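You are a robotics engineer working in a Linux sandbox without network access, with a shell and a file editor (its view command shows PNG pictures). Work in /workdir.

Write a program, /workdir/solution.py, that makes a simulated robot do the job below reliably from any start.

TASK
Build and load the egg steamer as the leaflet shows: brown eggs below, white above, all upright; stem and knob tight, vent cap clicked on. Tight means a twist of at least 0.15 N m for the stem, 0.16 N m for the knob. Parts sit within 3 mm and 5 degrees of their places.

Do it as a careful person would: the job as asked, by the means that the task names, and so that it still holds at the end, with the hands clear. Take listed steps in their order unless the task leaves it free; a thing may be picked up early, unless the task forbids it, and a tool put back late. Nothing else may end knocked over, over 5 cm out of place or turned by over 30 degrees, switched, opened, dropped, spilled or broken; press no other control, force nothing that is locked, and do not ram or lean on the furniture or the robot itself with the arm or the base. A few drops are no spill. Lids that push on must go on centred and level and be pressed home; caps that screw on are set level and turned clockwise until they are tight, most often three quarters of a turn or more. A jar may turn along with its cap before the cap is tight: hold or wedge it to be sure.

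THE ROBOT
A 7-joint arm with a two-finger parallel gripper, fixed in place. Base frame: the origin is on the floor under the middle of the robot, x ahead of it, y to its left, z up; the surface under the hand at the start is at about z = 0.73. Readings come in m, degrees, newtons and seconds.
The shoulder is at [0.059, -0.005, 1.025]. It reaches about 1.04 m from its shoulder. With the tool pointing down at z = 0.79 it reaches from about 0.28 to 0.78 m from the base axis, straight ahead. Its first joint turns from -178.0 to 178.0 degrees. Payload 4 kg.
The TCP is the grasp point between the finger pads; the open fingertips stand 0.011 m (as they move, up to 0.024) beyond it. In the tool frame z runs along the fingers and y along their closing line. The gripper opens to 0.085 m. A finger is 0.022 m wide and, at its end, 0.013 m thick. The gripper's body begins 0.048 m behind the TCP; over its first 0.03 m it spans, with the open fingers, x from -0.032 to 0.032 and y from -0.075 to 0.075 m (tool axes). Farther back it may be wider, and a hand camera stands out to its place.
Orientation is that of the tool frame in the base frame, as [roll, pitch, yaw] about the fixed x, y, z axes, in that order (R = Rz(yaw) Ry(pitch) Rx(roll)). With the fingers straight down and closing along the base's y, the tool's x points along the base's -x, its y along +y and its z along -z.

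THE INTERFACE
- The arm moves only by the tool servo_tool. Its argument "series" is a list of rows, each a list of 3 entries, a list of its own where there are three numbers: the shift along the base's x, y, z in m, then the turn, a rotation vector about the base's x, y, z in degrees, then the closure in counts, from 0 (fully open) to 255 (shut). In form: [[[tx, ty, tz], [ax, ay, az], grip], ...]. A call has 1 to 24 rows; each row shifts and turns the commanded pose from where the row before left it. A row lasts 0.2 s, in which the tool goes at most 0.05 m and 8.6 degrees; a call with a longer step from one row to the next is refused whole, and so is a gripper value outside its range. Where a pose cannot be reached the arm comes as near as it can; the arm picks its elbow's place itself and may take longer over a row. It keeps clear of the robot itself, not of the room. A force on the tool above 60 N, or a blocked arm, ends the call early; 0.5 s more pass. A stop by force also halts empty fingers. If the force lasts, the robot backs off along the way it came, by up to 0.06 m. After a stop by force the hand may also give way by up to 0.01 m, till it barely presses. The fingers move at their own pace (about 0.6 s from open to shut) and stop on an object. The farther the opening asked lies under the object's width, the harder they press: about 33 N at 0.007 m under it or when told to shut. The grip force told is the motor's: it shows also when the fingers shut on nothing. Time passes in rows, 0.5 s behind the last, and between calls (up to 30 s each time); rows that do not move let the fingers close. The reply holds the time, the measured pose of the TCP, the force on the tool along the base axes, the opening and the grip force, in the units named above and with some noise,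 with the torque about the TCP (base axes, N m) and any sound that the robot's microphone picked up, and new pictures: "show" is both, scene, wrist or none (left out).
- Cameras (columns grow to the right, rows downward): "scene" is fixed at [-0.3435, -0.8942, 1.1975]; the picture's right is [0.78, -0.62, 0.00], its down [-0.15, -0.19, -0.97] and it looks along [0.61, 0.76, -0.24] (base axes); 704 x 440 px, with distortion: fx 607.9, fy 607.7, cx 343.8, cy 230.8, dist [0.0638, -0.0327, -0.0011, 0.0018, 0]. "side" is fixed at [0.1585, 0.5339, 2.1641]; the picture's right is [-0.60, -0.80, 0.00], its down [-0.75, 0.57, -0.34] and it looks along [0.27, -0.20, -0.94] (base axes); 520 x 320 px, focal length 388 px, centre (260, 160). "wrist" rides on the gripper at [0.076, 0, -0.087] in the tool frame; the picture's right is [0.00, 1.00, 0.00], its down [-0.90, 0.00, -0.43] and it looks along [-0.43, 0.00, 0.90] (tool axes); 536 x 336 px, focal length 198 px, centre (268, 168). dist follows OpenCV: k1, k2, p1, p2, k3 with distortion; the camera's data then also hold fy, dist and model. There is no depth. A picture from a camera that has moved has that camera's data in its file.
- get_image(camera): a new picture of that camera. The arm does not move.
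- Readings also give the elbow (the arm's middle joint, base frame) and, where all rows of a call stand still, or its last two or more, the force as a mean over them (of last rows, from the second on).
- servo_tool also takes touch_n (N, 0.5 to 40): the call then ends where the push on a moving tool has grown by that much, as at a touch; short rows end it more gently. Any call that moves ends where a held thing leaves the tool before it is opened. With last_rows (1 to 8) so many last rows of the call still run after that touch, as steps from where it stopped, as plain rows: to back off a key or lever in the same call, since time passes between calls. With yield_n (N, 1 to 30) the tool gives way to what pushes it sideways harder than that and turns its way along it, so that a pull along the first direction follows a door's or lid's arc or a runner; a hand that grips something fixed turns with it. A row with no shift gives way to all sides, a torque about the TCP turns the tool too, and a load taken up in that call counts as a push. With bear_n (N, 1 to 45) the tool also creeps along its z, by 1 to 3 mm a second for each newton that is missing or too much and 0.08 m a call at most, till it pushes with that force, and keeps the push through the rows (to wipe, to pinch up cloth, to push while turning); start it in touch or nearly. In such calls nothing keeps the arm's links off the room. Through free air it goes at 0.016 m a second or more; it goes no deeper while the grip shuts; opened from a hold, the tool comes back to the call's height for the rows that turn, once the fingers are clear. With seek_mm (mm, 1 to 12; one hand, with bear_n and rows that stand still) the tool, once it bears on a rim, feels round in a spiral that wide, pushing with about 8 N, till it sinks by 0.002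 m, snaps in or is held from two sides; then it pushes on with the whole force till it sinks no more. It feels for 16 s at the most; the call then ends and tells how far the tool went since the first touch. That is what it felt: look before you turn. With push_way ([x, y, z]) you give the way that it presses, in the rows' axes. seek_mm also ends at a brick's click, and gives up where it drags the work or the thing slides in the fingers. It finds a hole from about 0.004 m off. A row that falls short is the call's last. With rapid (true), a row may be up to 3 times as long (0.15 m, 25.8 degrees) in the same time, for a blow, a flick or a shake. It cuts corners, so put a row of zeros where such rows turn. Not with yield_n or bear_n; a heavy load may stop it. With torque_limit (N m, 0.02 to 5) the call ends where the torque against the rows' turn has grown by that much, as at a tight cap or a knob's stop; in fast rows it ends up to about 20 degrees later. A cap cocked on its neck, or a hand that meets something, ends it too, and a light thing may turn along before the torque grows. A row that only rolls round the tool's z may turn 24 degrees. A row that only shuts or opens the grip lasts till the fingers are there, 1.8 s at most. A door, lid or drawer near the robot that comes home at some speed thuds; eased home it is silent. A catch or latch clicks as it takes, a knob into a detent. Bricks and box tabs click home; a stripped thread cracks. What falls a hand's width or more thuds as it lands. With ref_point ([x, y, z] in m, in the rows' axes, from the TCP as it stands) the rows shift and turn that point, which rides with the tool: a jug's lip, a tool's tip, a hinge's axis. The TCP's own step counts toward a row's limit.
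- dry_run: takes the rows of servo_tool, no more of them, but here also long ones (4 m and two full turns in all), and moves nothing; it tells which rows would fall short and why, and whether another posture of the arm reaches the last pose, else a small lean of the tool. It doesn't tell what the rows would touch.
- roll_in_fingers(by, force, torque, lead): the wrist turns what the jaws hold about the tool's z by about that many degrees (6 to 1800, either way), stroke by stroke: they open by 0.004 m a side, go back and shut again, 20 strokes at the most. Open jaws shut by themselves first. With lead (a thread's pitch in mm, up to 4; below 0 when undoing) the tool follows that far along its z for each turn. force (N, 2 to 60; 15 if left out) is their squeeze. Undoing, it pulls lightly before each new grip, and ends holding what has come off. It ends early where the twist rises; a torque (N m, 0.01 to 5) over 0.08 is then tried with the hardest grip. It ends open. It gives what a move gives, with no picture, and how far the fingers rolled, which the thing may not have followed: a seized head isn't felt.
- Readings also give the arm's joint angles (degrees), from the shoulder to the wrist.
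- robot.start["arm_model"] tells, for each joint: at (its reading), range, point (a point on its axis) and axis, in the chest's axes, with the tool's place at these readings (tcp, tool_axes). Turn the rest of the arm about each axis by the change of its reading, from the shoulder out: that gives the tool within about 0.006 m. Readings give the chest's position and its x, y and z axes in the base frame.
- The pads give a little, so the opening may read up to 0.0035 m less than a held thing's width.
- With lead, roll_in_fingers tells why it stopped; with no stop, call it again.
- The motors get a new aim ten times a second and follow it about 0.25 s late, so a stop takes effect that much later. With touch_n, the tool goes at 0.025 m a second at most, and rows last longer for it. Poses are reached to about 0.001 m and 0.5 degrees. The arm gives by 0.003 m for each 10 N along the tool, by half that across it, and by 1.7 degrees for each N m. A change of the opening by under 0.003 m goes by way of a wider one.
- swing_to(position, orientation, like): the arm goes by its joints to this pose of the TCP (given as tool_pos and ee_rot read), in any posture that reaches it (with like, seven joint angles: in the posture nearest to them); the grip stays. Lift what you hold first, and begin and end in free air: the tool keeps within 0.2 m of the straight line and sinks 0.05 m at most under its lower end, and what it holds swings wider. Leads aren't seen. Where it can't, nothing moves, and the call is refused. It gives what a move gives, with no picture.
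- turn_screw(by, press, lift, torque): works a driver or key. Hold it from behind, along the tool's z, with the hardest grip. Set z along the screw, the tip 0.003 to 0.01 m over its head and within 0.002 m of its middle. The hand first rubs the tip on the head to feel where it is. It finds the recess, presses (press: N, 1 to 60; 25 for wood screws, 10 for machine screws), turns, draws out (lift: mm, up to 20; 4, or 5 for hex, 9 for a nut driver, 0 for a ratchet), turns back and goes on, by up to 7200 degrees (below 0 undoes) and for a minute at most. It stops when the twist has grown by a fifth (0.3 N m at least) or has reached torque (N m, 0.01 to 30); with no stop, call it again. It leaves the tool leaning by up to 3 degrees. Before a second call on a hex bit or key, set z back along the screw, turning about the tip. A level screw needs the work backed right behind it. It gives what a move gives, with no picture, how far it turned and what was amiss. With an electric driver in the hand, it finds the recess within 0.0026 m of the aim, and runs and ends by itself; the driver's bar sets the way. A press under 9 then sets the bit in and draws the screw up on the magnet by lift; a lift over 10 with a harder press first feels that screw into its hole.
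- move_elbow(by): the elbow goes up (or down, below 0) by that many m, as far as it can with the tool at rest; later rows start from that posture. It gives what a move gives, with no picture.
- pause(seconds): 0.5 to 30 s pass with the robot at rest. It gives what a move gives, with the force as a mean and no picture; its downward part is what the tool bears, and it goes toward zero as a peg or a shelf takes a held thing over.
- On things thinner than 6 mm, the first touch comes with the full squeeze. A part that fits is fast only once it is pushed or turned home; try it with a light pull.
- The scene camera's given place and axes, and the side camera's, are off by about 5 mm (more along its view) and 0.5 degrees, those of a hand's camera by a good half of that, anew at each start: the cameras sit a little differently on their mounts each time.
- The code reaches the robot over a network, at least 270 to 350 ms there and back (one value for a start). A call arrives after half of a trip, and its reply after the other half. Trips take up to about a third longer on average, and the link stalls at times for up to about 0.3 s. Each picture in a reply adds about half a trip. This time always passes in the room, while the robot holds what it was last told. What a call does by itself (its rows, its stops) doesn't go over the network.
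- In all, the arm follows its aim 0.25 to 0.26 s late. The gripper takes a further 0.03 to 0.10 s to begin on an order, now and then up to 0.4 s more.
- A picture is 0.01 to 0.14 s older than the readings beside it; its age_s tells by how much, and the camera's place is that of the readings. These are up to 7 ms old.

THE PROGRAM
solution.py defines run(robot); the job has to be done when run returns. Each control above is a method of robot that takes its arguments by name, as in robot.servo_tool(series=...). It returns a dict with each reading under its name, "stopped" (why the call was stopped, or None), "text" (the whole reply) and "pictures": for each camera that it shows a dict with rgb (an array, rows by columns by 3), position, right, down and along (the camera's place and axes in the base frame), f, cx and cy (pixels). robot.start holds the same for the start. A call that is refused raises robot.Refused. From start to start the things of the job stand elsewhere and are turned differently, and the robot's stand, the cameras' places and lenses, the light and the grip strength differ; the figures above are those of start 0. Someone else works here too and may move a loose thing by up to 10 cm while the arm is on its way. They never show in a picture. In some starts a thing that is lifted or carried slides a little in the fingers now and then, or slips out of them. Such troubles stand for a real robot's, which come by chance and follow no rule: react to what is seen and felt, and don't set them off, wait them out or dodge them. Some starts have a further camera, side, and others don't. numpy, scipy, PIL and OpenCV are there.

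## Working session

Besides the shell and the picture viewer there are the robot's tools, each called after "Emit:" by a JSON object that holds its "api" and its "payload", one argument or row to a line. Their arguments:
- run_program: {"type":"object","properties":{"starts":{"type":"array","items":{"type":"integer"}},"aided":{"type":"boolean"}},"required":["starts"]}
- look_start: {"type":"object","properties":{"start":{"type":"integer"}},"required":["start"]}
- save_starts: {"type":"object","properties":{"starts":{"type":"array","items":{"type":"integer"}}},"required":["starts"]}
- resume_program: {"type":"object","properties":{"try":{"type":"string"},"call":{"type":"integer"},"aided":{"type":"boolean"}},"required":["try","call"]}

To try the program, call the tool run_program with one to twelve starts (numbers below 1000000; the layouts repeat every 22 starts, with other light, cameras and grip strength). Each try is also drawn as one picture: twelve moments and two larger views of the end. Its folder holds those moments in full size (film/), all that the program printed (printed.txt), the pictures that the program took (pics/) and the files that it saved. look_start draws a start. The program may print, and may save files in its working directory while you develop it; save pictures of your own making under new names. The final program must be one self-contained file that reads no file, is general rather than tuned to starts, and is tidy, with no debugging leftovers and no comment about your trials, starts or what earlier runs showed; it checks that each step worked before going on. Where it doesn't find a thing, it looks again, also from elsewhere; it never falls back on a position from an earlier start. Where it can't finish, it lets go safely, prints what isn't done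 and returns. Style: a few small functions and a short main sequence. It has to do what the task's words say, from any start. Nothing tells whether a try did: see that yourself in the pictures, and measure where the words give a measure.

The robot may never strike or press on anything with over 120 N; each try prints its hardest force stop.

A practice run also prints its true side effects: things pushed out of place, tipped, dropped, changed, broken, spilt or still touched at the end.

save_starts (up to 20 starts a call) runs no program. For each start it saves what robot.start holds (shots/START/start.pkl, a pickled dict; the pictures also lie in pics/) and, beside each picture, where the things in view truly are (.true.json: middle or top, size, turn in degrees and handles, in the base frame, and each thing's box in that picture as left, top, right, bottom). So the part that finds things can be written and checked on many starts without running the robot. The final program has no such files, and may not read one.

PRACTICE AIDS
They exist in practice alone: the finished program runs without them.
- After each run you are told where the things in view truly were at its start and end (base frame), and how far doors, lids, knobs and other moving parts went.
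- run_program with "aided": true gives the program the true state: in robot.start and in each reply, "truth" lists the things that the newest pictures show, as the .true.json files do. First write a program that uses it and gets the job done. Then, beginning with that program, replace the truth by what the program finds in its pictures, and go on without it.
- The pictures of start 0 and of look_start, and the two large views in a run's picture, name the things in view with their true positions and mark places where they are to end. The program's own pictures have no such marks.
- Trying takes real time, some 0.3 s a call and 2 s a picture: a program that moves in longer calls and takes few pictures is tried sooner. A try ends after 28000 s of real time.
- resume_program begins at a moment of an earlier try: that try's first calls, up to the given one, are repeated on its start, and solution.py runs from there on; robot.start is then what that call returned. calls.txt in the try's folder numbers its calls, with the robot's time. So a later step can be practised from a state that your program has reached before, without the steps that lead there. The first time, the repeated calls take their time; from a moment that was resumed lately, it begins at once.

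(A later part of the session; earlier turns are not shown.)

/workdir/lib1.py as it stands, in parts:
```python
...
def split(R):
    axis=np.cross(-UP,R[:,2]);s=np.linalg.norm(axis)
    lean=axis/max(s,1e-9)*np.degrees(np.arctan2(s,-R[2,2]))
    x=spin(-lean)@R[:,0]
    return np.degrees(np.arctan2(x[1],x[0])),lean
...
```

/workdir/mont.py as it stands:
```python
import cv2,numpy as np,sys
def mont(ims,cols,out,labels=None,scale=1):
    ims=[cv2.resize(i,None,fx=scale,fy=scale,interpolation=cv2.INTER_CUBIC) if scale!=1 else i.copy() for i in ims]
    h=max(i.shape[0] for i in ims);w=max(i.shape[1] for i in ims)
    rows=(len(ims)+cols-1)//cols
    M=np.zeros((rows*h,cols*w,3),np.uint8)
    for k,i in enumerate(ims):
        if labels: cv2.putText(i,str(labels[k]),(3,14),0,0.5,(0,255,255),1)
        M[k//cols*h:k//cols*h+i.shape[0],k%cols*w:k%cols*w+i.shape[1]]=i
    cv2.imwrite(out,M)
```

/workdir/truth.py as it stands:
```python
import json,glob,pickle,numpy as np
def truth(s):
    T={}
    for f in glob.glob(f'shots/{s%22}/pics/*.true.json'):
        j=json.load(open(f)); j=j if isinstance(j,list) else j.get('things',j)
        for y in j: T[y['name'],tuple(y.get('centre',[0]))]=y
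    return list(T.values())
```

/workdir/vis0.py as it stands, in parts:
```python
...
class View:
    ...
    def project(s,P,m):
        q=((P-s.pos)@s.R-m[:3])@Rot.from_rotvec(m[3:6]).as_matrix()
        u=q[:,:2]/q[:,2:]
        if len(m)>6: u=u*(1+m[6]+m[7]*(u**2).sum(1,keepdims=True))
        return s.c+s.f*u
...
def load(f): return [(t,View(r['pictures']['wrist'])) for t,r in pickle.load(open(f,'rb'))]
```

Emit:
{"api": "run_program", "payload": {
  "starts": [23],
  "aided": true
}}

```text
start 23: the program ran to its end; ended at 133 s after 74 calls; force stops 0; side effects: none; picture: runs/015_start23/film.png
truly, at the start (base frame, m): steamer pan middle [0.563, 0.116, 0.757], turned -94.0 degrees; egg rack middle [0.816, 0.478, 0.741], turned -30.0 degrees; egg rack middle [0.786, 0.233, 0.741], turned -92.0 degrees; large egg middle [0.471, 0.588, 0.758], turned -90.0 degrees; large egg middle [0.46, 0.45, 0.758], turned -179.0 degrees; large egg middle [0.548, 0.385, 0.765], turned -96.0 degrees; large egg middle [0.541, 0.322, 0.765], turned -96.0 degrees; large egg middle [0.539, 0.606, 0.758], turned 113.0 degrees; large egg middle [0.641, 0.582, 0.758], turned 0.0 degrees; large egg middle [0.611, 0.378, 0.765], turned -96.0 degrees; large egg middle [0.444, 0.53, 0.751], turned 79.0 degrees; steamer dome middle [0.71, -0.146, 0.81], turned -7.0 degrees; stem middle [0.738, 0.008, 0.769], turned -150.0 degrees; knob middle [0.524, -0.058, 0.74], turned -152.0 degrees; vent cap middle [0.555, -0.133, 0.737], turned -52.0 degrees
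truly, at the end (base frame, m): steamer pan middle [0.563, 0.116, 0.757], turned -94.0 degrees; egg rack middle [0.816, 0.478, 0.741], turned -30.0 degrees; egg rack middle [0.786, 0.233, 0.741], turned -92.0 degrees; large egg middle [0.471, 0.588, 0.758], turned -90.0 degrees; large egg middle [0.46, 0.45, 0.758], turned -179.0 degrees; large egg middle [0.548, 0.385, 0.765], turned -96.0 degrees; large egg middle [0.541, 0.322, 0.765], turned -96.0 degrees; large egg middle [0.539, 0.606, 0.758], turned 113.0 degrees; large egg middle [0.641, 0.582, 0.758], turned 0.0 degrees; large egg middle [0.611, 0.378, 0.765], turned -96.0 degrees; large egg middle [0.444, 0.53, 0.751], turned 79.0 degrees; steamer dome middle [0.71, -0.146, 0.81], turned -7.0 degrees; stem middle [0.738, 0.008, 0.769], turned -150.0 degrees; knob middle [0.524, -0.058, 0.74], turned -152.0 degrees; vent cap middle [0.555, -0.133, 0.737], turned -52.0 degrees; red checked towel middle [0.561, -0.374, 0.75]
```

```bash
cd /workdir && python3 -c "
from vis0 import *
from mont import mont
r=pickle.load(open('runs/015_start23/log.pkl','rb'))
for t,x in r: print(*x['note'])
L=load('runs/015_start23/log.pkl')
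ix=[0,2,4,7,9,11,12,14,16,17,19,21,23,27,29,33]
mont([L[i][1].rgb[:,:,::-1].astype(np.uint8) for i in ix],4,'v/a.png',[f'{i} {L[i][0]}' for i in ix],0.8)
"
```

```text
wide 9.6 [ 54   0 -21  94   0  60   1] [75 -1  0 94  0 60  0] 0.0
wide 12.1 [38  0 -7 94  0 60  1] [45  0  0 94  0 60  0] 0.0
wide 14.9 [22 -1  7 94  0 59  0] [15 -1  0 94  0 60  0] 0.0
wide 18.1 [ 6 -1 21 95  0 59  0] [-15   0   0  94   0  60   0] 0.0
wide 22.0 [-32  -1  14  95   0  59   0] [-45   0   0  94   0  59   0] 0.0
wide 25.4 [-46  -2  29  95   1  59  -1] [-75  -1   0  94   0  59   0] 0.0
wide 29.4 [-79  -1  26  95   0  60   0] [-105    0    0   94    0   60    0] 0.0
survey 38.1 [-22  24 -10  84   7  50  -5] [-15  23   0  84   0  50  -1] 0.0
survey 40.6 [ -8  24 -15  84  10  51  -7] [ 3 23  0 84  0 51  0] 0.0
survey 43.3 [  5  25 -23  84  13  51 -10] [20 23  0 85  0 50  1] 0.0
survey 45.9 [ 20  26 -27  84  17  52 -13] [38 23  0 85  0 50 -1] 0.0
survey 51.0 [55 23  0 84  0 51  0] [55 23  0 84  0 51  0] 0.0
cal 56.2 [ 12  53 -10  40   8  87  90] [15 53  0 40  0 87 93] 0.05
cal 58.8 [10 47 -9 60  7 43 89] [14 47  0 60  3 43 95] 0.0
cal 64.6 [21 51 10 45 -9 74  5] [17 52  0 45  1 74  1] 0.0
cal 70.4 [ 34  49  29  61 -29  46 -77] [ 21  47   0  60  -3  43 -95] 0.0
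cal 73.2 [ 29  53  29  42 -23  88 -82] [ 20  53   0  41   0  86 -92] 0.04
large egg 81.2 [66 50  6 47 -4 84 -8] [ 64  50   0  46   0  84 -11] 0.0
large egg 84.2 [45 49  5 48 -4 83 12] [44 50  0 47  0 83 11] 0.0
large egg 86.3 [47 52 11 43 -9 86 -5] [44 52  0 43  0 86 -9] 0.01
large egg 89.3 [28 52 10 43 -8 85 13] [25 52  0 43  0 85  9] 0.01
egg rack 92.5 [ 51  47  13  61  -5  44 -10] [ 45  47   0  60  -9  44 -18] 0.0
egg rack 95.7 [ 20  47   2  61 -12  44  20] [20 47  0 60 10 44 18] 0.0
egg rack 98.5 [38 40 14 70 -7 51 -8] [ 31  40   0  70  -6  51 -16] 0.0
egg rack 101.7 [  9  40   9  70 -13  52  20] [ 5 40  0 69  5 51 15] 0.0
steamer pan 105.1 [34 30 13 86 -7 65 -7] [ 26  30   0  85   0  65 -13] 0.0
steamer pan 108.0 [ 9 30 14 85 -8 66 20] [ 0 30  0 85  0 65 13] 0.0
stem 110.7 [ 20  40  18  67 -11  64  -3] [ 12  40   0  66  -2  64 -12] 0.0
stem 113.7 [ -3  40  15  68 -13  64  19] [-10  40   0  67   2  63  12] 0.0
knob 116.8 [20 25 19 94 -9 62 -6] [  8  24   0  94   0  62 -15] 0.0
knob 119.8 [ -7  25  21  94 -10  62  24] [-22  25   0  94   0  62  15] 0.0
steamer dome 123.0 [ 10  37  22  64 -12  71  -3] [ -1  37   0  63  -2  71 -12] 0.0
steamer dome 126.0 [-14  37  20  66 -16  70  21] [-24  36   0  65   2  69  12] 0.0
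vent cap 129.1 [ 11  30  20  85 -11  66  -4] [ -1  30   0  84   0  66 -14] 0.0
vent cap 132.1 [-14  31  23  85 -13  67  24] [-28  30   0  84   0  66  13] 0.0
```

View /workdir/v/a.png

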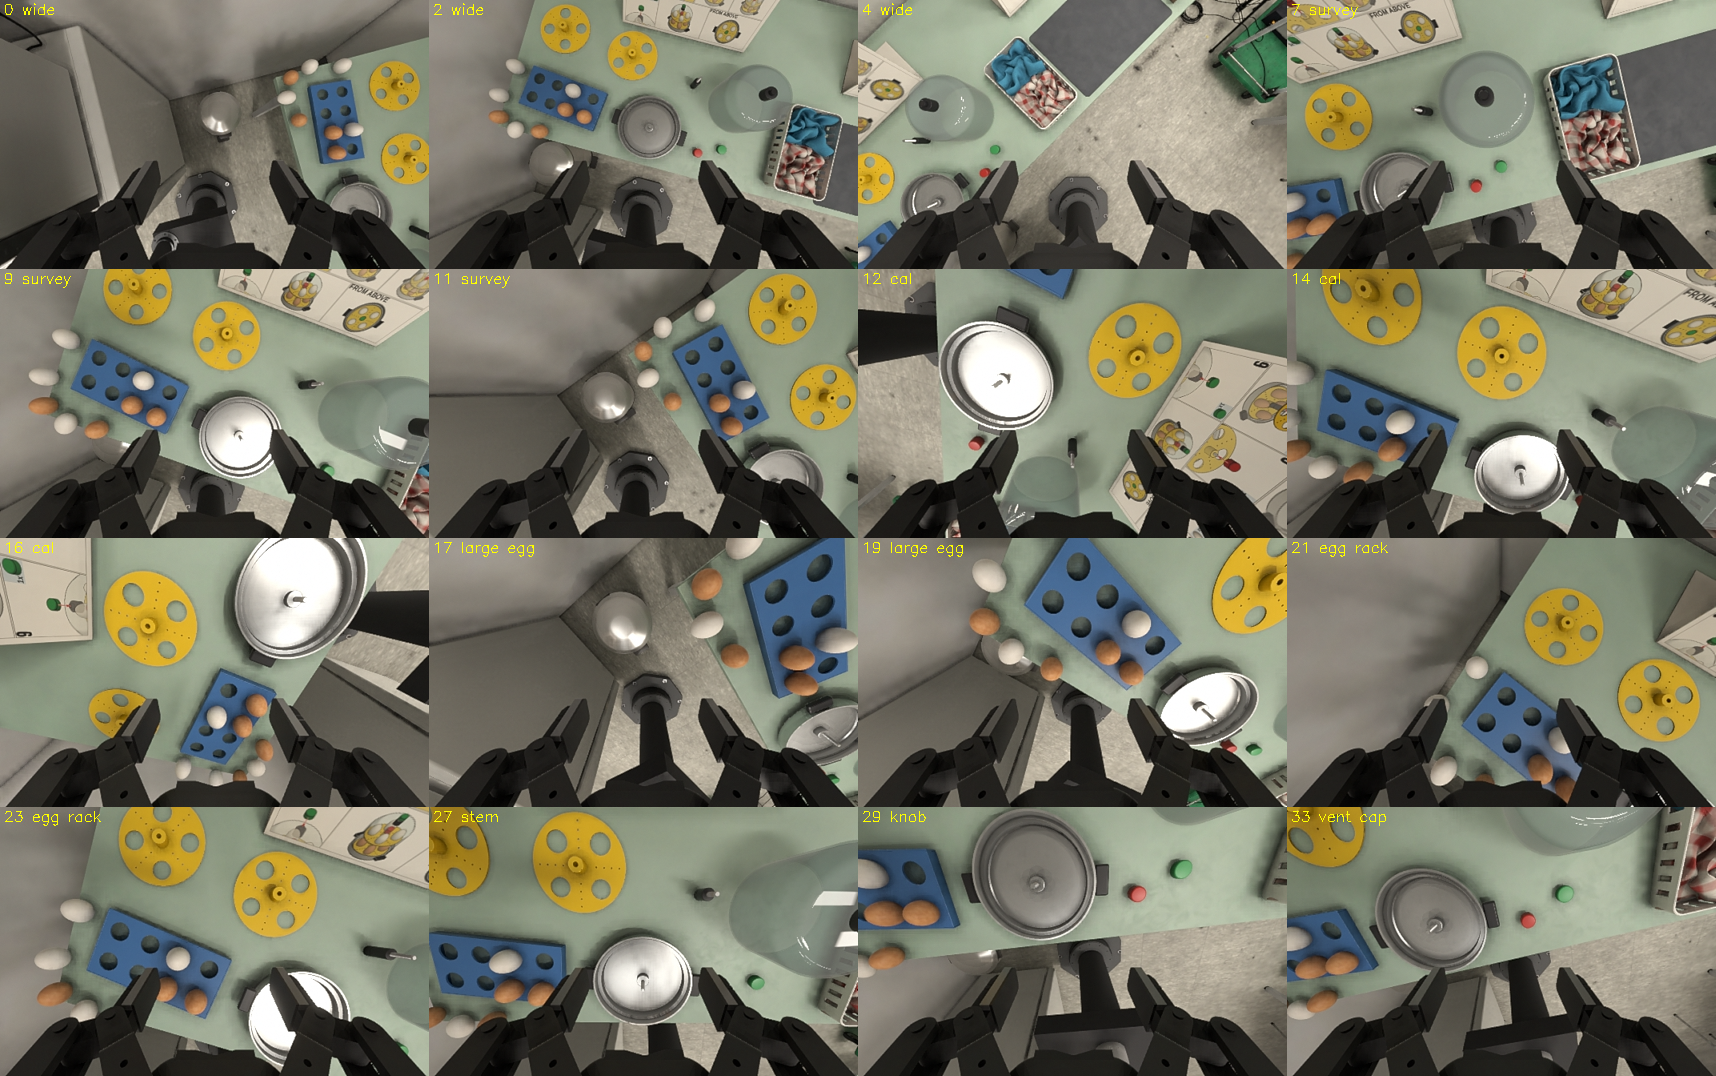

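Emit:
{"api": "run_program", "payload": {
  "starts": [22,24,27,28,29,32,35,36,40,43],
  "aided": true
}}

```text
start 22: the program ran to its end; ended at 142 s after 75 calls; force stops 0; side effects: none; picture: runs/016_start22/film.png
truly, at the start (base frame, m): steamer pan middle [0.513, 0.086, 0.757], turned -91.0 degrees; egg rack middle [0.704, 0.484, 0.741], turned 83.0 degrees; egg rack middle [0.723, 0.237, 0.741], turned -92.0 degrees; large egg middle [0.471, 0.464, 0.765], turned -90.0 degrees; large egg middle [0.471, 0.401, 0.765], turned -90.0 degrees; large egg middle [0.471, 0.338, 0.765], turned -90.0 degrees; large egg middle [0.471, 0.275, 0.765], turned -90.0 degrees; large egg middle [0.493, 0.522, 0.758], turned -179.0 degrees; large egg middle [0.535, 0.401, 0.765], turned -90.0 degrees; large egg middle [0.409, 0.496, 0.758], turned 82.0 degrees; large egg middle [0.535, 0.275, 0.765], turned -90.0 degrees; steamer dome middle [0.693, -0.197, 0.81], turned -113.0 degrees; stem middle [0.446, -0.108, 0.769], turned -54.0 degrees; knob middle [0.652, 0.037, 0.74], turned -69.0 degrees; vent cap middle [0.527, -0.177, 0.737], turned 175.0 degrees; egg holder middle [0.503, 0.37, 0.74], turned -90.0 degrees
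truly, at the end (base frame, m): steamer pan middle [0.513, 0.086, 0.757], turned -91.0 degrees; egg rack middle [0.704, 0.484, 0.741], turned 83.0 degrees; egg rack middle [0.723, 0.237, 0.741], turned -92.0 degrees; large egg middle [0.471, 0.464, 0.765], turned -90.0 degrees; large egg middle [0.471, 0.401, 0.765], turned -90.0 degrees; large egg middle [0.471, 0.338, 0.765], turned -90.0 degrees; large egg middle [0.471, 0.275, 0.765], turned -90.0 degrees; large egg middle [0.493, 0.522, 0.758], turned -179.0 degrees; large egg middle [0.535, 0.401, 0.765], turned -90.0 degrees; large egg middle [0.409, 0.496, 0.758], turned 82.0 degrees; large egg middle [0.535, 0.275, 0.765], turned -90.0 degrees; steamer dome middle [0.693, -0.197, 0.81], turned -113.0 degrees; stem middle [0.446, -0.108, 0.769], turned -54.0 degrees; knob middle [0.652, 0.037, 0.74], turned -69.0 degrees; vent cap middle [0.527, -0.177, 0.737], turned 175.0 degrees; red checked towel middle [0.511, -0.424, 0.75]

start 24: the program ran to its end; ended at 135 s after 76 calls; force stops 0; side effects: none; picture: runs/016_start24/film.png
truly, at the start (base frame, m): steamer pan middle [0.538, 0.08, 0.757], turned -90.0 degrees; egg rack middle [0.8, 0.421, 0.741], turned -9.0 degrees; egg rack middle [0.713, 0.215, 0.741], turned -90.0 degrees; large egg middle [0.392, 0.437, 0.758], turned 167.0 degrees; large egg middle [0.481, 0.382, 0.765], turned -85.0 degrees; large egg middle [0.411, 0.247, 0.758], turned -96.0 degrees; large egg middle [0.493, 0.257, 0.765], turned -85.0 degrees; large egg middle [0.541, 0.527, 0.758], turned -120.0 degrees; large egg middle [0.545, 0.388, 0.765], turned -85.0 degrees; large egg middle [0.551, 0.325, 0.765], turned -85.0 degrees; large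 egg middle [0.557, 0.263, 0.765], turned -85.0 degrees; steamer dome middle [0.621, -0.185, 0.81], turned -123.0 degrees; stem middle [0.441, -0.23, 0.769], turned 34.0 degrees; knob middle [0.404, 0.004, 0.74], turned -89.0 degrees; vent cap middle [0.44, -0.124, 0.737], turned 11.0 degrees; egg holder middle [0.516, 0.354, 0.74], turned -85.0 degrees
truly, at the end (base frame, m): steamer pan middle [0.538, 0.08, 0.757], turned -90.0 degrees; egg rack middle [0.8, 0.421, 0.741], turned -9.0 degrees; egg rack middle [0.713, 0.215, 0.741], turned -90.0 degrees; large egg middle [0.392, 0.437, 0.758], turned 167.0 degrees; large egg middle [0.481, 0.382, 0.765], turned -85.0 degrees; large egg middle [0.411, 0.247, 0.758], turned -96.0 degrees; large egg middle [0.493, 0.257, 0.765], turned -85.0 degrees; large egg middle [0.541, 0.527, 0.758], turned -120.0 degrees; large egg middle [0.545, 0.388, 0.765], turned -85.0 degrees; large egg middle [0.551, 0.325, 0.765], turned -85.0 degrees; large egg middle [0.557, 0.263, 0.765], turned -85.0 degrees; steamer dome middle [0.621, -0.185, 0.81], turned -123.0 degrees; stem middle [0.441, -0.23, 0.769], turned 34.0 degrees; knob middle [0.404, 0.004, 0.74], turned -89.0 degrees; vent cap middle [0.44, -0.124, 0.737], turned 11.0 degrees; red checked towel middle [0.511, -0.424, 0.75]

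start 27: the program ran to its end; ended at 137 s after 73 calls; force stops 0; side effects: none; picture: runs/016_start27/film.png
truly, at the start (base frame, m): steamer pan middle [0.431, 0.089, 0.757], turned -91.0 degrees; egg rack middle [0.622, 0.424, 0.741], turned 68.0 degrees; egg rack middle [0.652, 0.203, 0.741], turned -91.0 degrees; large egg middle [0.386, 0.456, 0.765], turned -87.0 degrees; large egg middle [0.39, 0.393, 0.765], turned -87.0 degrees; large egg middle [0.393, 0.33, 0.765], turned -87.0 degrees; large egg middle [0.31, 0.302, 0.758], turned -137.0 degrees; large egg middle [0.45, 0.459, 0.765], turned -87.0 degrees; large egg middle [0.453, 0.396, 0.765], turned -87.0 degrees; large egg middle [0.449, 0.53, 0.758], turned -2.0 degrees; large egg middle [0.46, 0.27, 0.765], turned -87.0 degrees; steamer dome middle [0.583, -0.168, 0.81], turned 90.0 degrees; stem middle [0.367, -0.258, 0.769], turned 80.0 degrees; knob middle [0.372, -0.14, 0.74], turned -3.0 degrees; vent cap middle [0.504, -0.296, 0.737], turned 31.0 degrees; leaflet middle [0.859, 0.145, 0.863], turned -91.0 degrees
truly, at the end (base frame, m): steamer pan middle [0.431, 0.089, 0.757], turned -91.0 degrees; egg rack middle [0.622, 0.424, 0.741], turned 68.0 degrees; egg rack middle [0.652, 0.203, 0.741], turned -91.0 degrees; large egg middle [0.386, 0.456, 0.765], turned -87.0 degrees; large egg middle [0.39, 0.393, 0.765], turned -87.0 degrees; large egg middle [0.393, 0.33, 0.765], turned -87.0 degrees; large egg middle [0.31, 0.302, 0.758], turned -137.0 degrees; large egg middle [0.45, 0.459, 0.765], turned -87.0 degrees; large egg middle [0.453, 0.396, 0.765], turned -87.0 degrees; large egg middle [0.449, 0.53, 0.758], turned -2.0 degrees; large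 egg middle [0.46, 0.27, 0.765], turned -87.0 degrees; steamer dome middle [0.583, -0.168, 0.81], turned 90.0 degrees; stem middle [0.367, -0.258, 0.769], turned 80.0 degrees; knob middle [0.372, -0.14, 0.74], turned -3.0 degrees; vent cap middle [0.504, -0.296, 0.737], turned 31.0 degrees; red checked towel middle [0.411, -0.424, 0.75]

start 28: the program ran to its end; ended at 135 s after 75 calls; force stops 0; side effects: none; picture: runs/016_start28/film.png
truly, at the start (base frame, m): steamer pan middle [0.474, 0.112, 0.757], turned -84.0 degrees; egg rack middle [0.684, 0.508, 0.741], turned -91.0 degrees; egg rack middle [0.686, 0.221, 0.741], turned -91.0 degrees; large egg middle [0.47, 0.582, 0.758], turned 103.0 degrees; large egg middle [0.622, 0.367, 0.758], turned -127.0 degrees; large egg middle [0.421, 0.389, 0.765], turned -90.0 degrees; large egg middle [0.362, 0.308, 0.758], turned 33.0 degrees; large egg middle [0.549, 0.554, 0.758], turned -14.0 degrees; large egg middle [0.354, 0.534, 0.758], turned 145.0 degrees; large egg middle [0.485, 0.389, 0.765], turned -90.0 degrees; large egg middle [0.485, 0.326, 0.765], turned -90.0 degrees; steamer dome middle [0.688, -0.153, 0.81], turned 82.0 degrees; stem middle [0.408, -0.057, 0.769], turned 44.0 degrees; knob middle [0.381, -0.175, 0.74], turned 96.0 degrees; vent cap middle [0.455, -0.183, 0.737], turned 129.0 degrees; blue dishcloth middle [0.586, -0.369, 0.753]
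truly, at the end (base frame, m): steamer pan middle [0.474, 0.112, 0.757], turned -84.0 degrees; egg rack middle [0.684, 0.508, 0.741], turned -91.0 degrees; egg rack middle [0.686, 0.221, 0.741], turned -91.0 degrees; large egg middle [0.47, 0.582, 0.758], turned 103.0 degrees; large egg middle [0.622, 0.367, 0.758], turned -127.0 degrees; large egg middle [0.421, 0.389, 0.765], turned -90.0 degrees; large egg middle [0.362, 0.308, 0.758], turned 33.0 degrees; large egg middle [0.549, 0.554, 0.758], turned -14.0 degrees; large egg middle [0.354, 0.534, 0.758], turned 145.0 degrees; large egg middle [0.485, 0.389, 0.765], turned -90.0 degrees; large egg middle [0.485, 0.326, 0.765], turned -90.0 degrees; steamer dome middle [0.688, -0.153, 0.81], turned 82.0 degrees; stem middle [0.408, -0.057, 0.769], turned 44.0 degrees; knob middle [0.381, -0.175, 0.74], turned 96.0 degrees; vent cap middle [0.455, -0.183, 0.737], turned 129.0 degrees; red checked towel middle [0.461, -0.374, 0.75]

start 29: the program ran to its end; ended at 137 s after 74 calls; force stops 0; side effects: none; picture: runs/016_start29/film.png
truly, at the start (base frame, m): steamer pan middle [0.459, 0.107, 0.757], turned -93.0 degrees; egg rack middle [0.776, 0.486, 0.741], turned -83.0 degrees; egg rack middle [0.663, 0.265, 0.741], turned -90.0 degrees; large egg middle [0.421, 0.514, 0.765], turned -90.0 degrees; large egg middle [0.421, 0.451, 0.765], turned -90.0 degrees; large egg middle [0.361, 0.494, 0.758], turned -172.0 degrees; large egg middle [0.421, 0.325, 0.765], turned -90.0 degrees; large egg middle [0.597, 0.463, 0.751], turned -79.0 degrees; large egg middle [0.434, 0.591, 0.758], turned 156.0 degrees; large egg middle [0.609, 0.555, 0.758], turned -148.0 degrees;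 large egg middle [0.485, 0.325, 0.765], turned -90.0 degrees; steamer dome middle [0.615, -0.151, 0.81], turned -163.0 degrees; stem middle [0.617, 0.108, 0.769], turned -34.0 degrees; knob middle [0.449, -0.16, 0.74], turned -9.0 degrees; vent cap middle [0.398, -0.068, 0.737], turned -163.0 degrees; egg holder middle [0.453, 0.42, 0.74], turned -90.0 degrees
truly, at the end (base frame, m): steamer pan middle [0.459, 0.107, 0.757], turned -93.0 degrees; egg rack middle [0.776, 0.486, 0.741], turned -83.0 degrees; egg rack middle [0.663, 0.265, 0.741], turned -90.0 degrees; large egg middle [0.421, 0.514, 0.765], turned -90.0 degrees; large egg middle [0.421, 0.451, 0.765], turned -90.0 degrees; large egg middle [0.361, 0.494, 0.758], turned -172.0 degrees; large egg middle [0.421, 0.325, 0.765], turned -90.0 degrees; large egg middle [0.597, 0.463, 0.751], turned -79.0 degrees; large egg middle [0.434, 0.591, 0.758], turned 156.0 degrees; large egg middle [0.609, 0.555, 0.758], turned -148.0 degrees; large egg middle [0.485, 0.325, 0.765], turned -90.0 degrees; steamer dome middle [0.615, -0.151, 0.81], turned -163.0 degrees; stem middle [0.617, 0.108, 0.769], turned -34.0 degrees; knob middle [0.449, -0.16, 0.74], turned -9.0 degrees; vent cap middle [0.398, -0.068, 0.737], turned -163.0 degrees; red checked towel middle [0.461, -0.374, 0.75]

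start 32: the program ran to its end; ended at 137 s after 76 calls; force stops 0; side effects: none; picture: runs/016_start32/film.png
truly, at the start (base frame, m): steamer pan middle [0.438, 0.08, 0.757], turned -90.0 degrees; egg rack middle [0.556, 0.401, 0.741], turned -89.0 degrees; egg rack middle [0.613, 0.215, 0.741], turned -90.0 degrees; large egg middle [0.351, 0.443, 0.765], turned -91.0 degrees; large egg middle [0.35, 0.38, 0.765], turned -91.0 degrees; large egg middle [0.35, 0.317, 0.765], turned -91.0 degrees; large egg middle [0.338, 0.534, 0.758], turned 39.0 degrees; large egg middle [0.57, 0.539, 0.758], turned -28.0 degrees; large egg middle [0.414, 0.379, 0.765], turned -91.0 degrees; large egg middle [0.413, 0.538, 0.758], turned 146.0 degrees; large egg middle [0.413, 0.253, 0.765], turned -91.0 degrees; steamer dome middle [0.571, -0.166, 0.81], turned 82.0 degrees; stem middle [0.396, -0.223, 0.769], turned -34.0 degrees; knob middle [0.4, -0.282, 0.74], turned 16.0 degrees; vent cap middle [0.319, -0.116, 0.737], turned 32.0 degrees; egg holder middle [0.382, 0.348, 0.74], turned -91.0 degrees
truly, at the end (base frame, m): steamer pan middle [0.438, 0.08, 0.757], turned -90.0 degrees; egg rack middle [0.556, 0.401, 0.741], turned -89.0 degrees; egg rack middle [0.613, 0.215, 0.741], turned -90.0 degrees; large egg middle [0.351, 0.443, 0.765], turned -91.0 degrees; large egg middle [0.35, 0.38, 0.765], turned -91.0 degrees; large egg middle [0.35, 0.317, 0.765], turned -91.0 degrees; large egg middle [0.338, 0.534, 0.758], turned 39.0 degrees; large egg middle [0.57, 0.539, 0.758], turned -28.0 degrees; large egg middle [0.414, 0.379, 0.765], turned -91.0 degrees; large egg middle [0.413, 0.538, 0.758], turned 146.0 degrees; large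 egg middle [0.413, 0.253, 0.765], turned -91.0 degrees; steamer dome middle [0.571, -0.166, 0.81], turned 82.0 degrees; stem middle [0.396, -0.223, 0.769], turned -34.0 degrees; knob middle [0.4, -0.282, 0.74], turned 16.0 degrees; vent cap middle [0.319, -0.116, 0.737], turned 32.0 degrees; red checked towel middle [0.411, -0.424, 0.75]

start 35: the program ran to its end; ended at 140 s after 75 calls; force stops 0; side effects: none; picture: runs/016_start35/film.png
truly, at the start (base frame, m): steamer pan middle [0.537, 0.133, 0.757], turned 82.0 degrees; egg rack middle [0.795, 0.53, 0.741], turned -158.0 degrees; egg rack middle [0.78, 0.27, 0.741], turned -92.0 degrees; large egg middle [0.464, 0.494, 0.758], turned -87.0 degrees; large egg middle [0.521, 0.451, 0.765], turned -90.0 degrees; large egg middle [0.521, 0.388, 0.765], turned -90.0 degrees; large egg middle [0.521, 0.325, 0.765], turned -90.0 degrees; large egg middle [0.565, 0.576, 0.758], turned -119.0 degrees; large egg middle [0.585, 0.451, 0.765], turned -90.0 degrees; large egg middle [0.585, 0.388, 0.765], turned -90.0 degrees; large egg middle [0.585, 0.325, 0.765], turned -90.0 degrees; steamer dome middle [0.734, -0.126, 0.81], turned -100.0 degrees; stem middle [0.502, -0.239, 0.769], turned 48.0 degrees; knob middle [0.596, -0.134, 0.74], turned -13.0 degrees; vent cap middle [0.56, -0.068, 0.737], turned -5.0 degrees; egg holder middle [0.553, 0.42, 0.74], turned -90.0 degrees
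truly, at the end (base frame, m): steamer pan middle [0.537, 0.133, 0.757], turned 82.0 degrees; egg rack middle [0.795, 0.53, 0.741], turned -158.0 degrees; egg rack middle [0.78, 0.27, 0.741], turned -92.0 degrees; large egg middle [0.464, 0.494, 0.758], turned -87.0 degrees; large egg middle [0.521, 0.451, 0.765], turned -90.0 degrees; large egg middle [0.521, 0.388, 0.765], turned -90.0 degrees; large egg middle [0.521, 0.325, 0.765], turned -90.0 degrees; large egg middle [0.565, 0.576, 0.758], turned -119.0 degrees; large egg middle [0.585, 0.451, 0.765], turned -90.0 degrees; large egg middle [0.585, 0.388, 0.765], turned -90.0 degrees; large egg middle [0.585, 0.325, 0.765], turned -90.0 degrees; steamer dome middle [0.734, -0.126, 0.81], turned -100.0 degrees; stem middle [0.502, -0.239, 0.769], turned 48.0 degrees; knob middle [0.596, -0.134, 0.74], turned -13.0 degrees; vent cap middle [0.56, -0.068, 0.737], turned -5.0 degrees; red checked towel middle [0.561, -0.374, 0.75]

start 36: the program ran to its end; ended at 146 s after 76 calls; force stops 0; side effects: none; picture: runs/016_start36/film.png
truly, at the start (base frame, m): steamer pan middle [0.294, -0.311, 0.757], turned -139.0 degrees; egg rack middle [0.766, -0.276, 0.741], turned 69.0 degrees; egg rack middle [0.515, -0.352, 0.741], turned -135.0 degrees; large egg middle [0.601, -0.137, 0.758], turned 30.0 degrees; large egg middle [0.542, 0.069, 0.758], turned -102.0 degrees; large egg middle [0.422, -0.092, 0.765], turned -132.0 degrees; large egg middle [0.4, -0.469, 0.758], turned 7.0 degrees; large egg middle [0.554, -0.042, 0.765], turned -132.0 degrees; large egg middle [0.511, -0.089, 0.765], turned -132.0 degrees; large egg middle [0.662, -0.045, 0.758], turned 143.0 degrees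; large egg middle [0.469, -0.135, 0.765], turned 37.0 degrees; steamer dome middle [0.235, -0.627, 0.81], turned -148.0 degrees; stem middle [-0.01, -0.557, 0.769], turned -115.0 degrees; knob middle [0.107, -0.48, 0.74], turned -70.0 degrees; vent cap middle [-0.008, -0.488, 0.737], turned -93.0 degrees
truly, at the end (base frame, m): steamer pan middle [0.294, -0.311, 0.757], turned -139.0 degrees; egg rack middle [0.766, -0.276, 0.741], turned 69.0 degrees; egg rack middle [0.515, -0.352, 0.741], turned -135.0 degrees; large egg middle [0.601, -0.137, 0.758], turned 30.0 degrees; large egg middle [0.542, 0.069, 0.758], turned -102.0 degrees; large egg middle [0.422, -0.092, 0.765], turned -132.0 degrees; large egg middle [0.4, -0.469, 0.758], turned 7.0 degrees; large egg middle [0.554, -0.042, 0.765], turned -132.0 degrees; large egg middle [0.511, -0.089, 0.765], turned -132.0 degrees; large egg middle [0.662, -0.045, 0.758], turned 143.0 degrees; large egg middle [0.469, -0.135, 0.765], turned 37.0 degrees; steamer dome middle [0.235, -0.627, 0.81], turned -148.0 degrees; stem middle [-0.01, -0.557, 0.769], turned -115.0 degrees; knob middle [0.107, -0.48, 0.74], turned -70.0 degrees; vent cap middle [-0.008, -0.488, 0.737], turned -93.0 degrees; red checked towel middle [-0.08, -0.661, 0.75]

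start 40: the program ran to its end; ended at 136 s after 74 calls; force stops 0; side effects: none; picture: runs/016_start40/film.png
truly, at the start (base frame, m): steamer pan middle [0.488, 0.13, 0.757], turned -90.0 degrees; egg rack middle [0.711, 0.463, 0.741], turned -90.0 degrees; egg rack middle [0.663, 0.265, 0.741], turned -90.0 degrees; large egg middle [0.586, 0.56, 0.758], turned -96.0 degrees; large egg middle [0.483, 0.577, 0.758], turned -20.0 degrees; large egg middle [0.362, 0.478, 0.758], turned -172.0 degrees; large egg middle [0.365, 0.296, 0.758], turned 15.0 degrees; large egg middle [0.398, 0.58, 0.758], turned 105.0 degrees; large egg middle [0.498, 0.435, 0.765], turned -88.0 degrees; large egg middle [0.5, 0.372, 0.765], turned -88.0 degrees; large egg middle [0.503, 0.309, 0.765], turned -88.0 degrees; steamer dome middle [0.608, -0.118, 0.81], turned -89.0 degrees; stem middle [0.361, 0.102, 0.769], turned 94.0 degrees; knob middle [0.562, -0.249, 0.74], turned -10.0 degrees; vent cap middle [0.472, -0.142, 0.737], turned -37.0 degrees; egg holder middle [0.467, 0.402, 0.74], turned -88.0 degrees
truly, at the end (base frame, m): steamer pan middle [0.488, 0.13, 0.757], turned -90.0 degrees; egg rack middle [0.711, 0.463, 0.741], turned -90.0 degrees; egg rack middle [0.663, 0.265, 0.741], turned -90.0 degrees; large egg middle [0.586, 0.56, 0.758], turned -96.0 degrees; large egg middle [0.483, 0.577, 0.758], turned -20.0 degrees; large egg middle [0.362, 0.478, 0.758], turned -172.0 degrees; large egg middle [0.365, 0.296, 0.758], turned 15.0 degrees; large egg middle [0.398, 0.58, 0.758], turned 105.0 degrees; large egg middle [0.498, 0.435, 0.765], turned -88.0 degrees; large egg middle [0.5, 0.372, 0.765], turned -88.0 degrees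; large egg middle [0.503, 0.309, 0.765], turned -88.0 degrees; steamer dome middle [0.608, -0.118, 0.81], turned -89.0 degrees; stem middle [0.361, 0.102, 0.769], turned 94.0 degrees; knob middle [0.562, -0.249, 0.74], turned -10.0 degrees; vent cap middle [0.472, -0.142, 0.737], turned -37.0 degrees; red checked towel middle [0.461, -0.374, 0.75]

start 43: the program ran to its end; ended at 134 s after 75 calls; force stops 0; side effects: none; picture: runs/016_start43/film.png
truly, at the start (base frame, m): steamer pan middle [0.518, 0.092, 0.757], turned -84.0 degrees; egg rack middle [0.759, 0.429, 0.741], turned 98.0 degrees; egg rack middle [0.727, 0.208, 0.741], turned -97.0 degrees; large egg middle [0.498, 0.532, 0.758], turned -4.0 degrees; large egg middle [0.609, 0.554, 0.758], turned 153.0 degrees; large egg middle [0.621, 0.366, 0.758], turned 24.0 degrees; large egg middle [0.471, 0.275, 0.765], turned -90.0 degrees; large egg middle [0.423, 0.527, 0.758], turned 64.0 degrees; large egg middle [0.396, 0.458, 0.758], turned -1.0 degrees; large egg middle [0.412, 0.348, 0.758], turned 7.0 degrees; large egg middle [0.609, 0.455, 0.758], turned 1.0 degrees; steamer dome middle [0.611, -0.228, 0.81], turned -91.0 degrees; stem middle [0.449, -0.188, 0.769], turned 177.0 degrees; knob middle [0.597, -0.1, 0.74], turned -15.0 degrees; vent cap middle [0.67, 0.07, 0.737], turned -47.0 degrees; egg holder middle [0.503, 0.37, 0.74], turned -90.0 degrees
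truly, at the end (base frame, m): steamer pan middle [0.518, 0.092, 0.757], turned -84.0 degrees; egg rack middle [0.759, 0.429, 0.741], turned 98.0 degrees; egg rack middle [0.727, 0.208, 0.741], turned -97.0 degrees; large egg middle [0.498, 0.532, 0.758], turned -4.0 degrees; large egg middle [0.609, 0.554, 0.758], turned 153.0 degrees; large egg middle [0.621, 0.366, 0.758], turned 24.0 degrees; large egg middle [0.471, 0.275, 0.765], turned -90.0 degrees; large egg middle [0.423, 0.527, 0.758], turned 64.0 degrees; large egg middle [0.396, 0.458, 0.758], turned -1.0 degrees; large egg middle [0.412, 0.348, 0.758], turned 7.0 degrees; large egg middle [0.609, 0.455, 0.758], turned 1.0 degrees; steamer dome middle [0.611, -0.228, 0.81], turned -91.0 degrees; stem middle [0.449, -0.188, 0.769], turned 177.0 degrees; knob middle [0.597, -0.1, 0.74], turned -15.0 degrees; vent cap middle [0.67, 0.07, 0.737], turned -47.0 degrees; red checked towel middle [0.511, -0.424, 0.75]
```

```bash
cd /workdir && df -h . | tail -1
python3 -c "
from vis0 import *
from mont import mont
import glob
from truth import truth
I=[];N=[]
for f in sorted(glob.glob('runs/01[56]_*/log.pkl')):
    s=int(f.split('start')[1].split('/')[0]);L=load(f);I.append(L[9][1].rgb[:,:,::-1].astype(np.uint8));N.append(s)
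    pan=[t for t in truth(s) if t['name']=='steamer pan'][0]
    out={}
    tabs=[]
    for t,v in L:
        a=v.rgb.reshape(-1,3);g=a[:,1]/(a[:,0]+a[:,2]+1)*2;m=(g>1.06)&(g<1.4)&(a[:,1]>70)&(abs(a[:,0]-a[:,2])<30)
        if m.sum()>15000: tabs.append(np.median(a[m],0))
    tabs=np.array(tabs);tab=np.median(tabs,0)
    for t in truth(s):
        c=np.array([t['centre']],float);C=[]
        if t['name']=='egg rack': c=c+[[.03,0,-.009]]
        if t['name']=='stem': c[0,2]=.752
        if t['name']=='steamer pan': c[0]+=[.04,0,-.02]
        if t['name']=='steamer dome': c[0,2]=.872
        for tag,v in L:
            u=v.project(c,np.zeros(6))[0]
            if 5<u[0]<530 and 5<u[1]<190: C.append(v.rgb[int(u[1]),int(u[0])])
        if C:
            m=np.median(C,0)/tab;n=t['name']
            if n=='large egg': n='brown' if m[2]<.7*m[0] else 'white'
            out[n]=m.round(2)
    if s in(22,28,35,43): print(s,tab,tabs[:,1].min(),tabs[:,1].max(),{k:v.tolist() for k,v in ((k,v.astype(float).round(2)) for k,v in out.items())})
    else: print(s,tab,tabs[:,1].min(),tabs[:,1].max())
mont(I,4,'v/a.png',N,0.8)
"
```

```text
/dev/vda        252G  2.0G   80G   3% /
23 [136. 147. 126.] 136.0 173.0
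22 [146.  162.5 148.5] 145.0 202.0 {'steamer pan': [1.07, 0.97, 1.05], 'egg rack': [1.32, 0.99, 0.32], 'brown': [1.29, 0.86, 0.64], 'white': [1.43, 1.26, 1.31], 'steamer dome': [0.24, 0.22, 0.25], 'stem': [0.27, 0.27, 0.28], 'knob': [1.25, 0.39, 0.38], 'vent cap': [0.65, 1.09, 0.79], 'egg holder': [0.42, 0.58, 0.91]}
24 [151.  159.  136.5] 140.0 192.0
27 [128.5 145.5 137.5] 130.0 162.0
28 [152. 160. 147.] 146.0 185.0 {'steamer pan': [0.98, 0.89, 0.97], 'egg rack': [1.37, 1.03, 0.33], 'brown': [1.14, 0.74, 0.55], 'white': [1.41, 1.26, 1.31], 'steamer dome': [0.27, 0.24, 0.27], 'stem': [0.34, 0.31, 0.34], 'knob': [1.42, 0.6, 0.64], 'vent cap': [0.71, 1.1, 0.82], 'egg holder': [0.4, 0.54, 0.86]}
29 [139. 151. 135.] 135.0 182.0
32 [128. 144. 135.] 125.0 173.0
35 [127.5 141.  127.5] 127.0 163.0 {'steamer pan': [1.08, 0.98, 1.07], 'egg rack': [1.32, 0.97, 0.28], 'brown': [1.22, 0.79, 0.6], 'white': [1.42, 1.25, 1.31], 'steamer dome': [0.21, 0.2, 0.21], 'stem': [0.42, 0.38, 0.43], 'knob': [1.31, 0.41, 0.42], 'vent cap': [0.54, 1.02, 0.67]}
36 [142. 158. 150.] 142.0 197.0
40 [148.5 160.5 143.5] 138.0 189.0
43 [130.  132.5 112.5] 120.0 155.0 {'steamer pan': [1.27, 1.14, 1.28], 'egg rack': [1.28, 0.92, 0.25], 'brown': [1.48, 0.96, 0.74], 'white': [1.49, 1.31, 1.4], 'steamer dome': [0.32, 0.27, 0.3], 'stem': [0.27, 0.26, 0.28], 'knob': [1.23, 0.49, 0.52], 'vent cap': [0.49, 0.93, 0.62], 'egg holder': [0.51, 0.69, 1.12]}
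```

View /workdir/v/a.png

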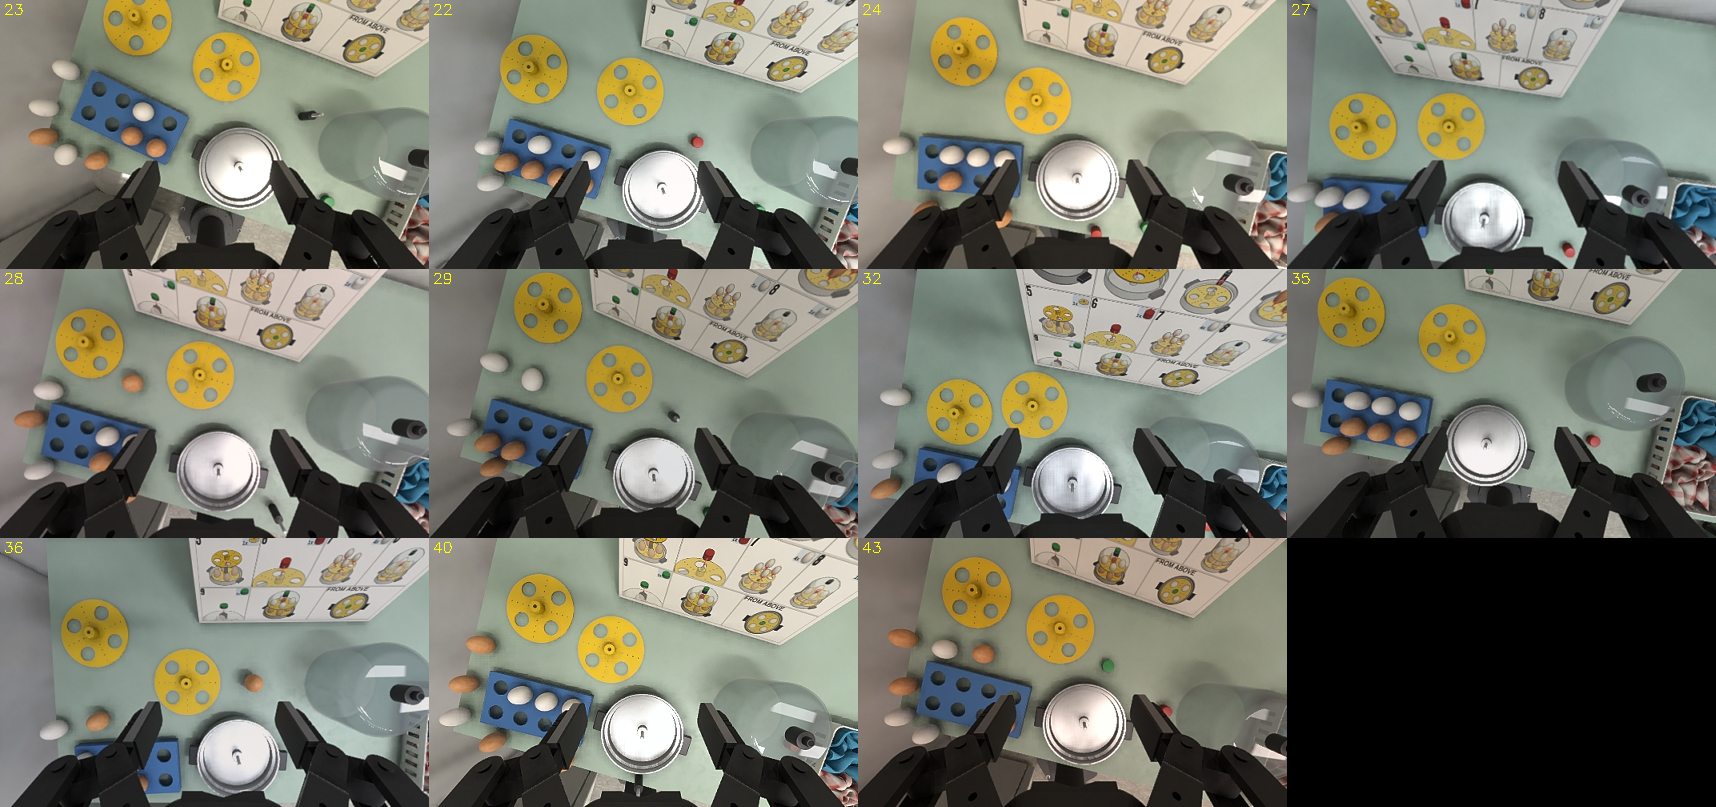

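```bash
cd /workdir && python3 -c "
from vis0 import *
from mont import mont
import glob
from truth import truth
I=[];N=[]
def crop(v,c,r):
    u=v.project(np.array([c],float),np.zeros(6))[0];d=((np.array(c)-v.pos)@v.R)[2];h=r/d*v.f
    return cv2.warpAffine(v.rgb[:,:,::-1].astype(np.uint8),np.array([[110/h,0,110-u[0]*110/h],[0,110/h,110-u[1]*110/h]]),(220,220),flags=cv2.INTER_CUBIC)
for s in (40,35):
    L=load(f'runs/016_start{s}/log.pkl')
    for n,r in(('knob',.03),('vent cap',.03),('stem',.05),('steamer dome',.04),('steamer pan',.15),('egg rack',.1)):
        t=[t for t in truth(s) if t['name']==n][-1];c=list(t['centre'])
        if n=='steamer dome':c[2]=.875
        V=[v for tag,v in L if tag==n]
        for v in V[-2:]: I.append(crop(v,c,r));N.append(n)
mont(I,6,'v/a.png',N)
print([t for t,r in pickle.load(open('runs/006_start18/log.pkl','rb'))],[t for t,r in pickle.load(open('runs/009_start18/log.pkl','rb'))],[t for t,r in pickle.load(open('runs/005_start18/log.pkl','rb'))])
"
```

```text
['g50', 'g100', 'g150', 'g200', 'g255', 'g0', 'egg2', 'egg2', 'egg2', 'egg2', 'athub', 'held', 'held', 'over', 'over', 'touch', 'done', 'atstem', 'stem', 'stem', 'stem'] ['dome', 'dome', 'dome', 'dome', 'atdome', 'held', 'over', 'over', 'touch', 'on', 'on', 'on', 'atcap', 'cap', 'cap', 'touch', 'touch'] ['pan', 'pan', 'pan', 'pan', 'pan', 'pan', 'stem', 'stem', 'stem', 'stem', 'cap', 'cap', 'cap']
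```

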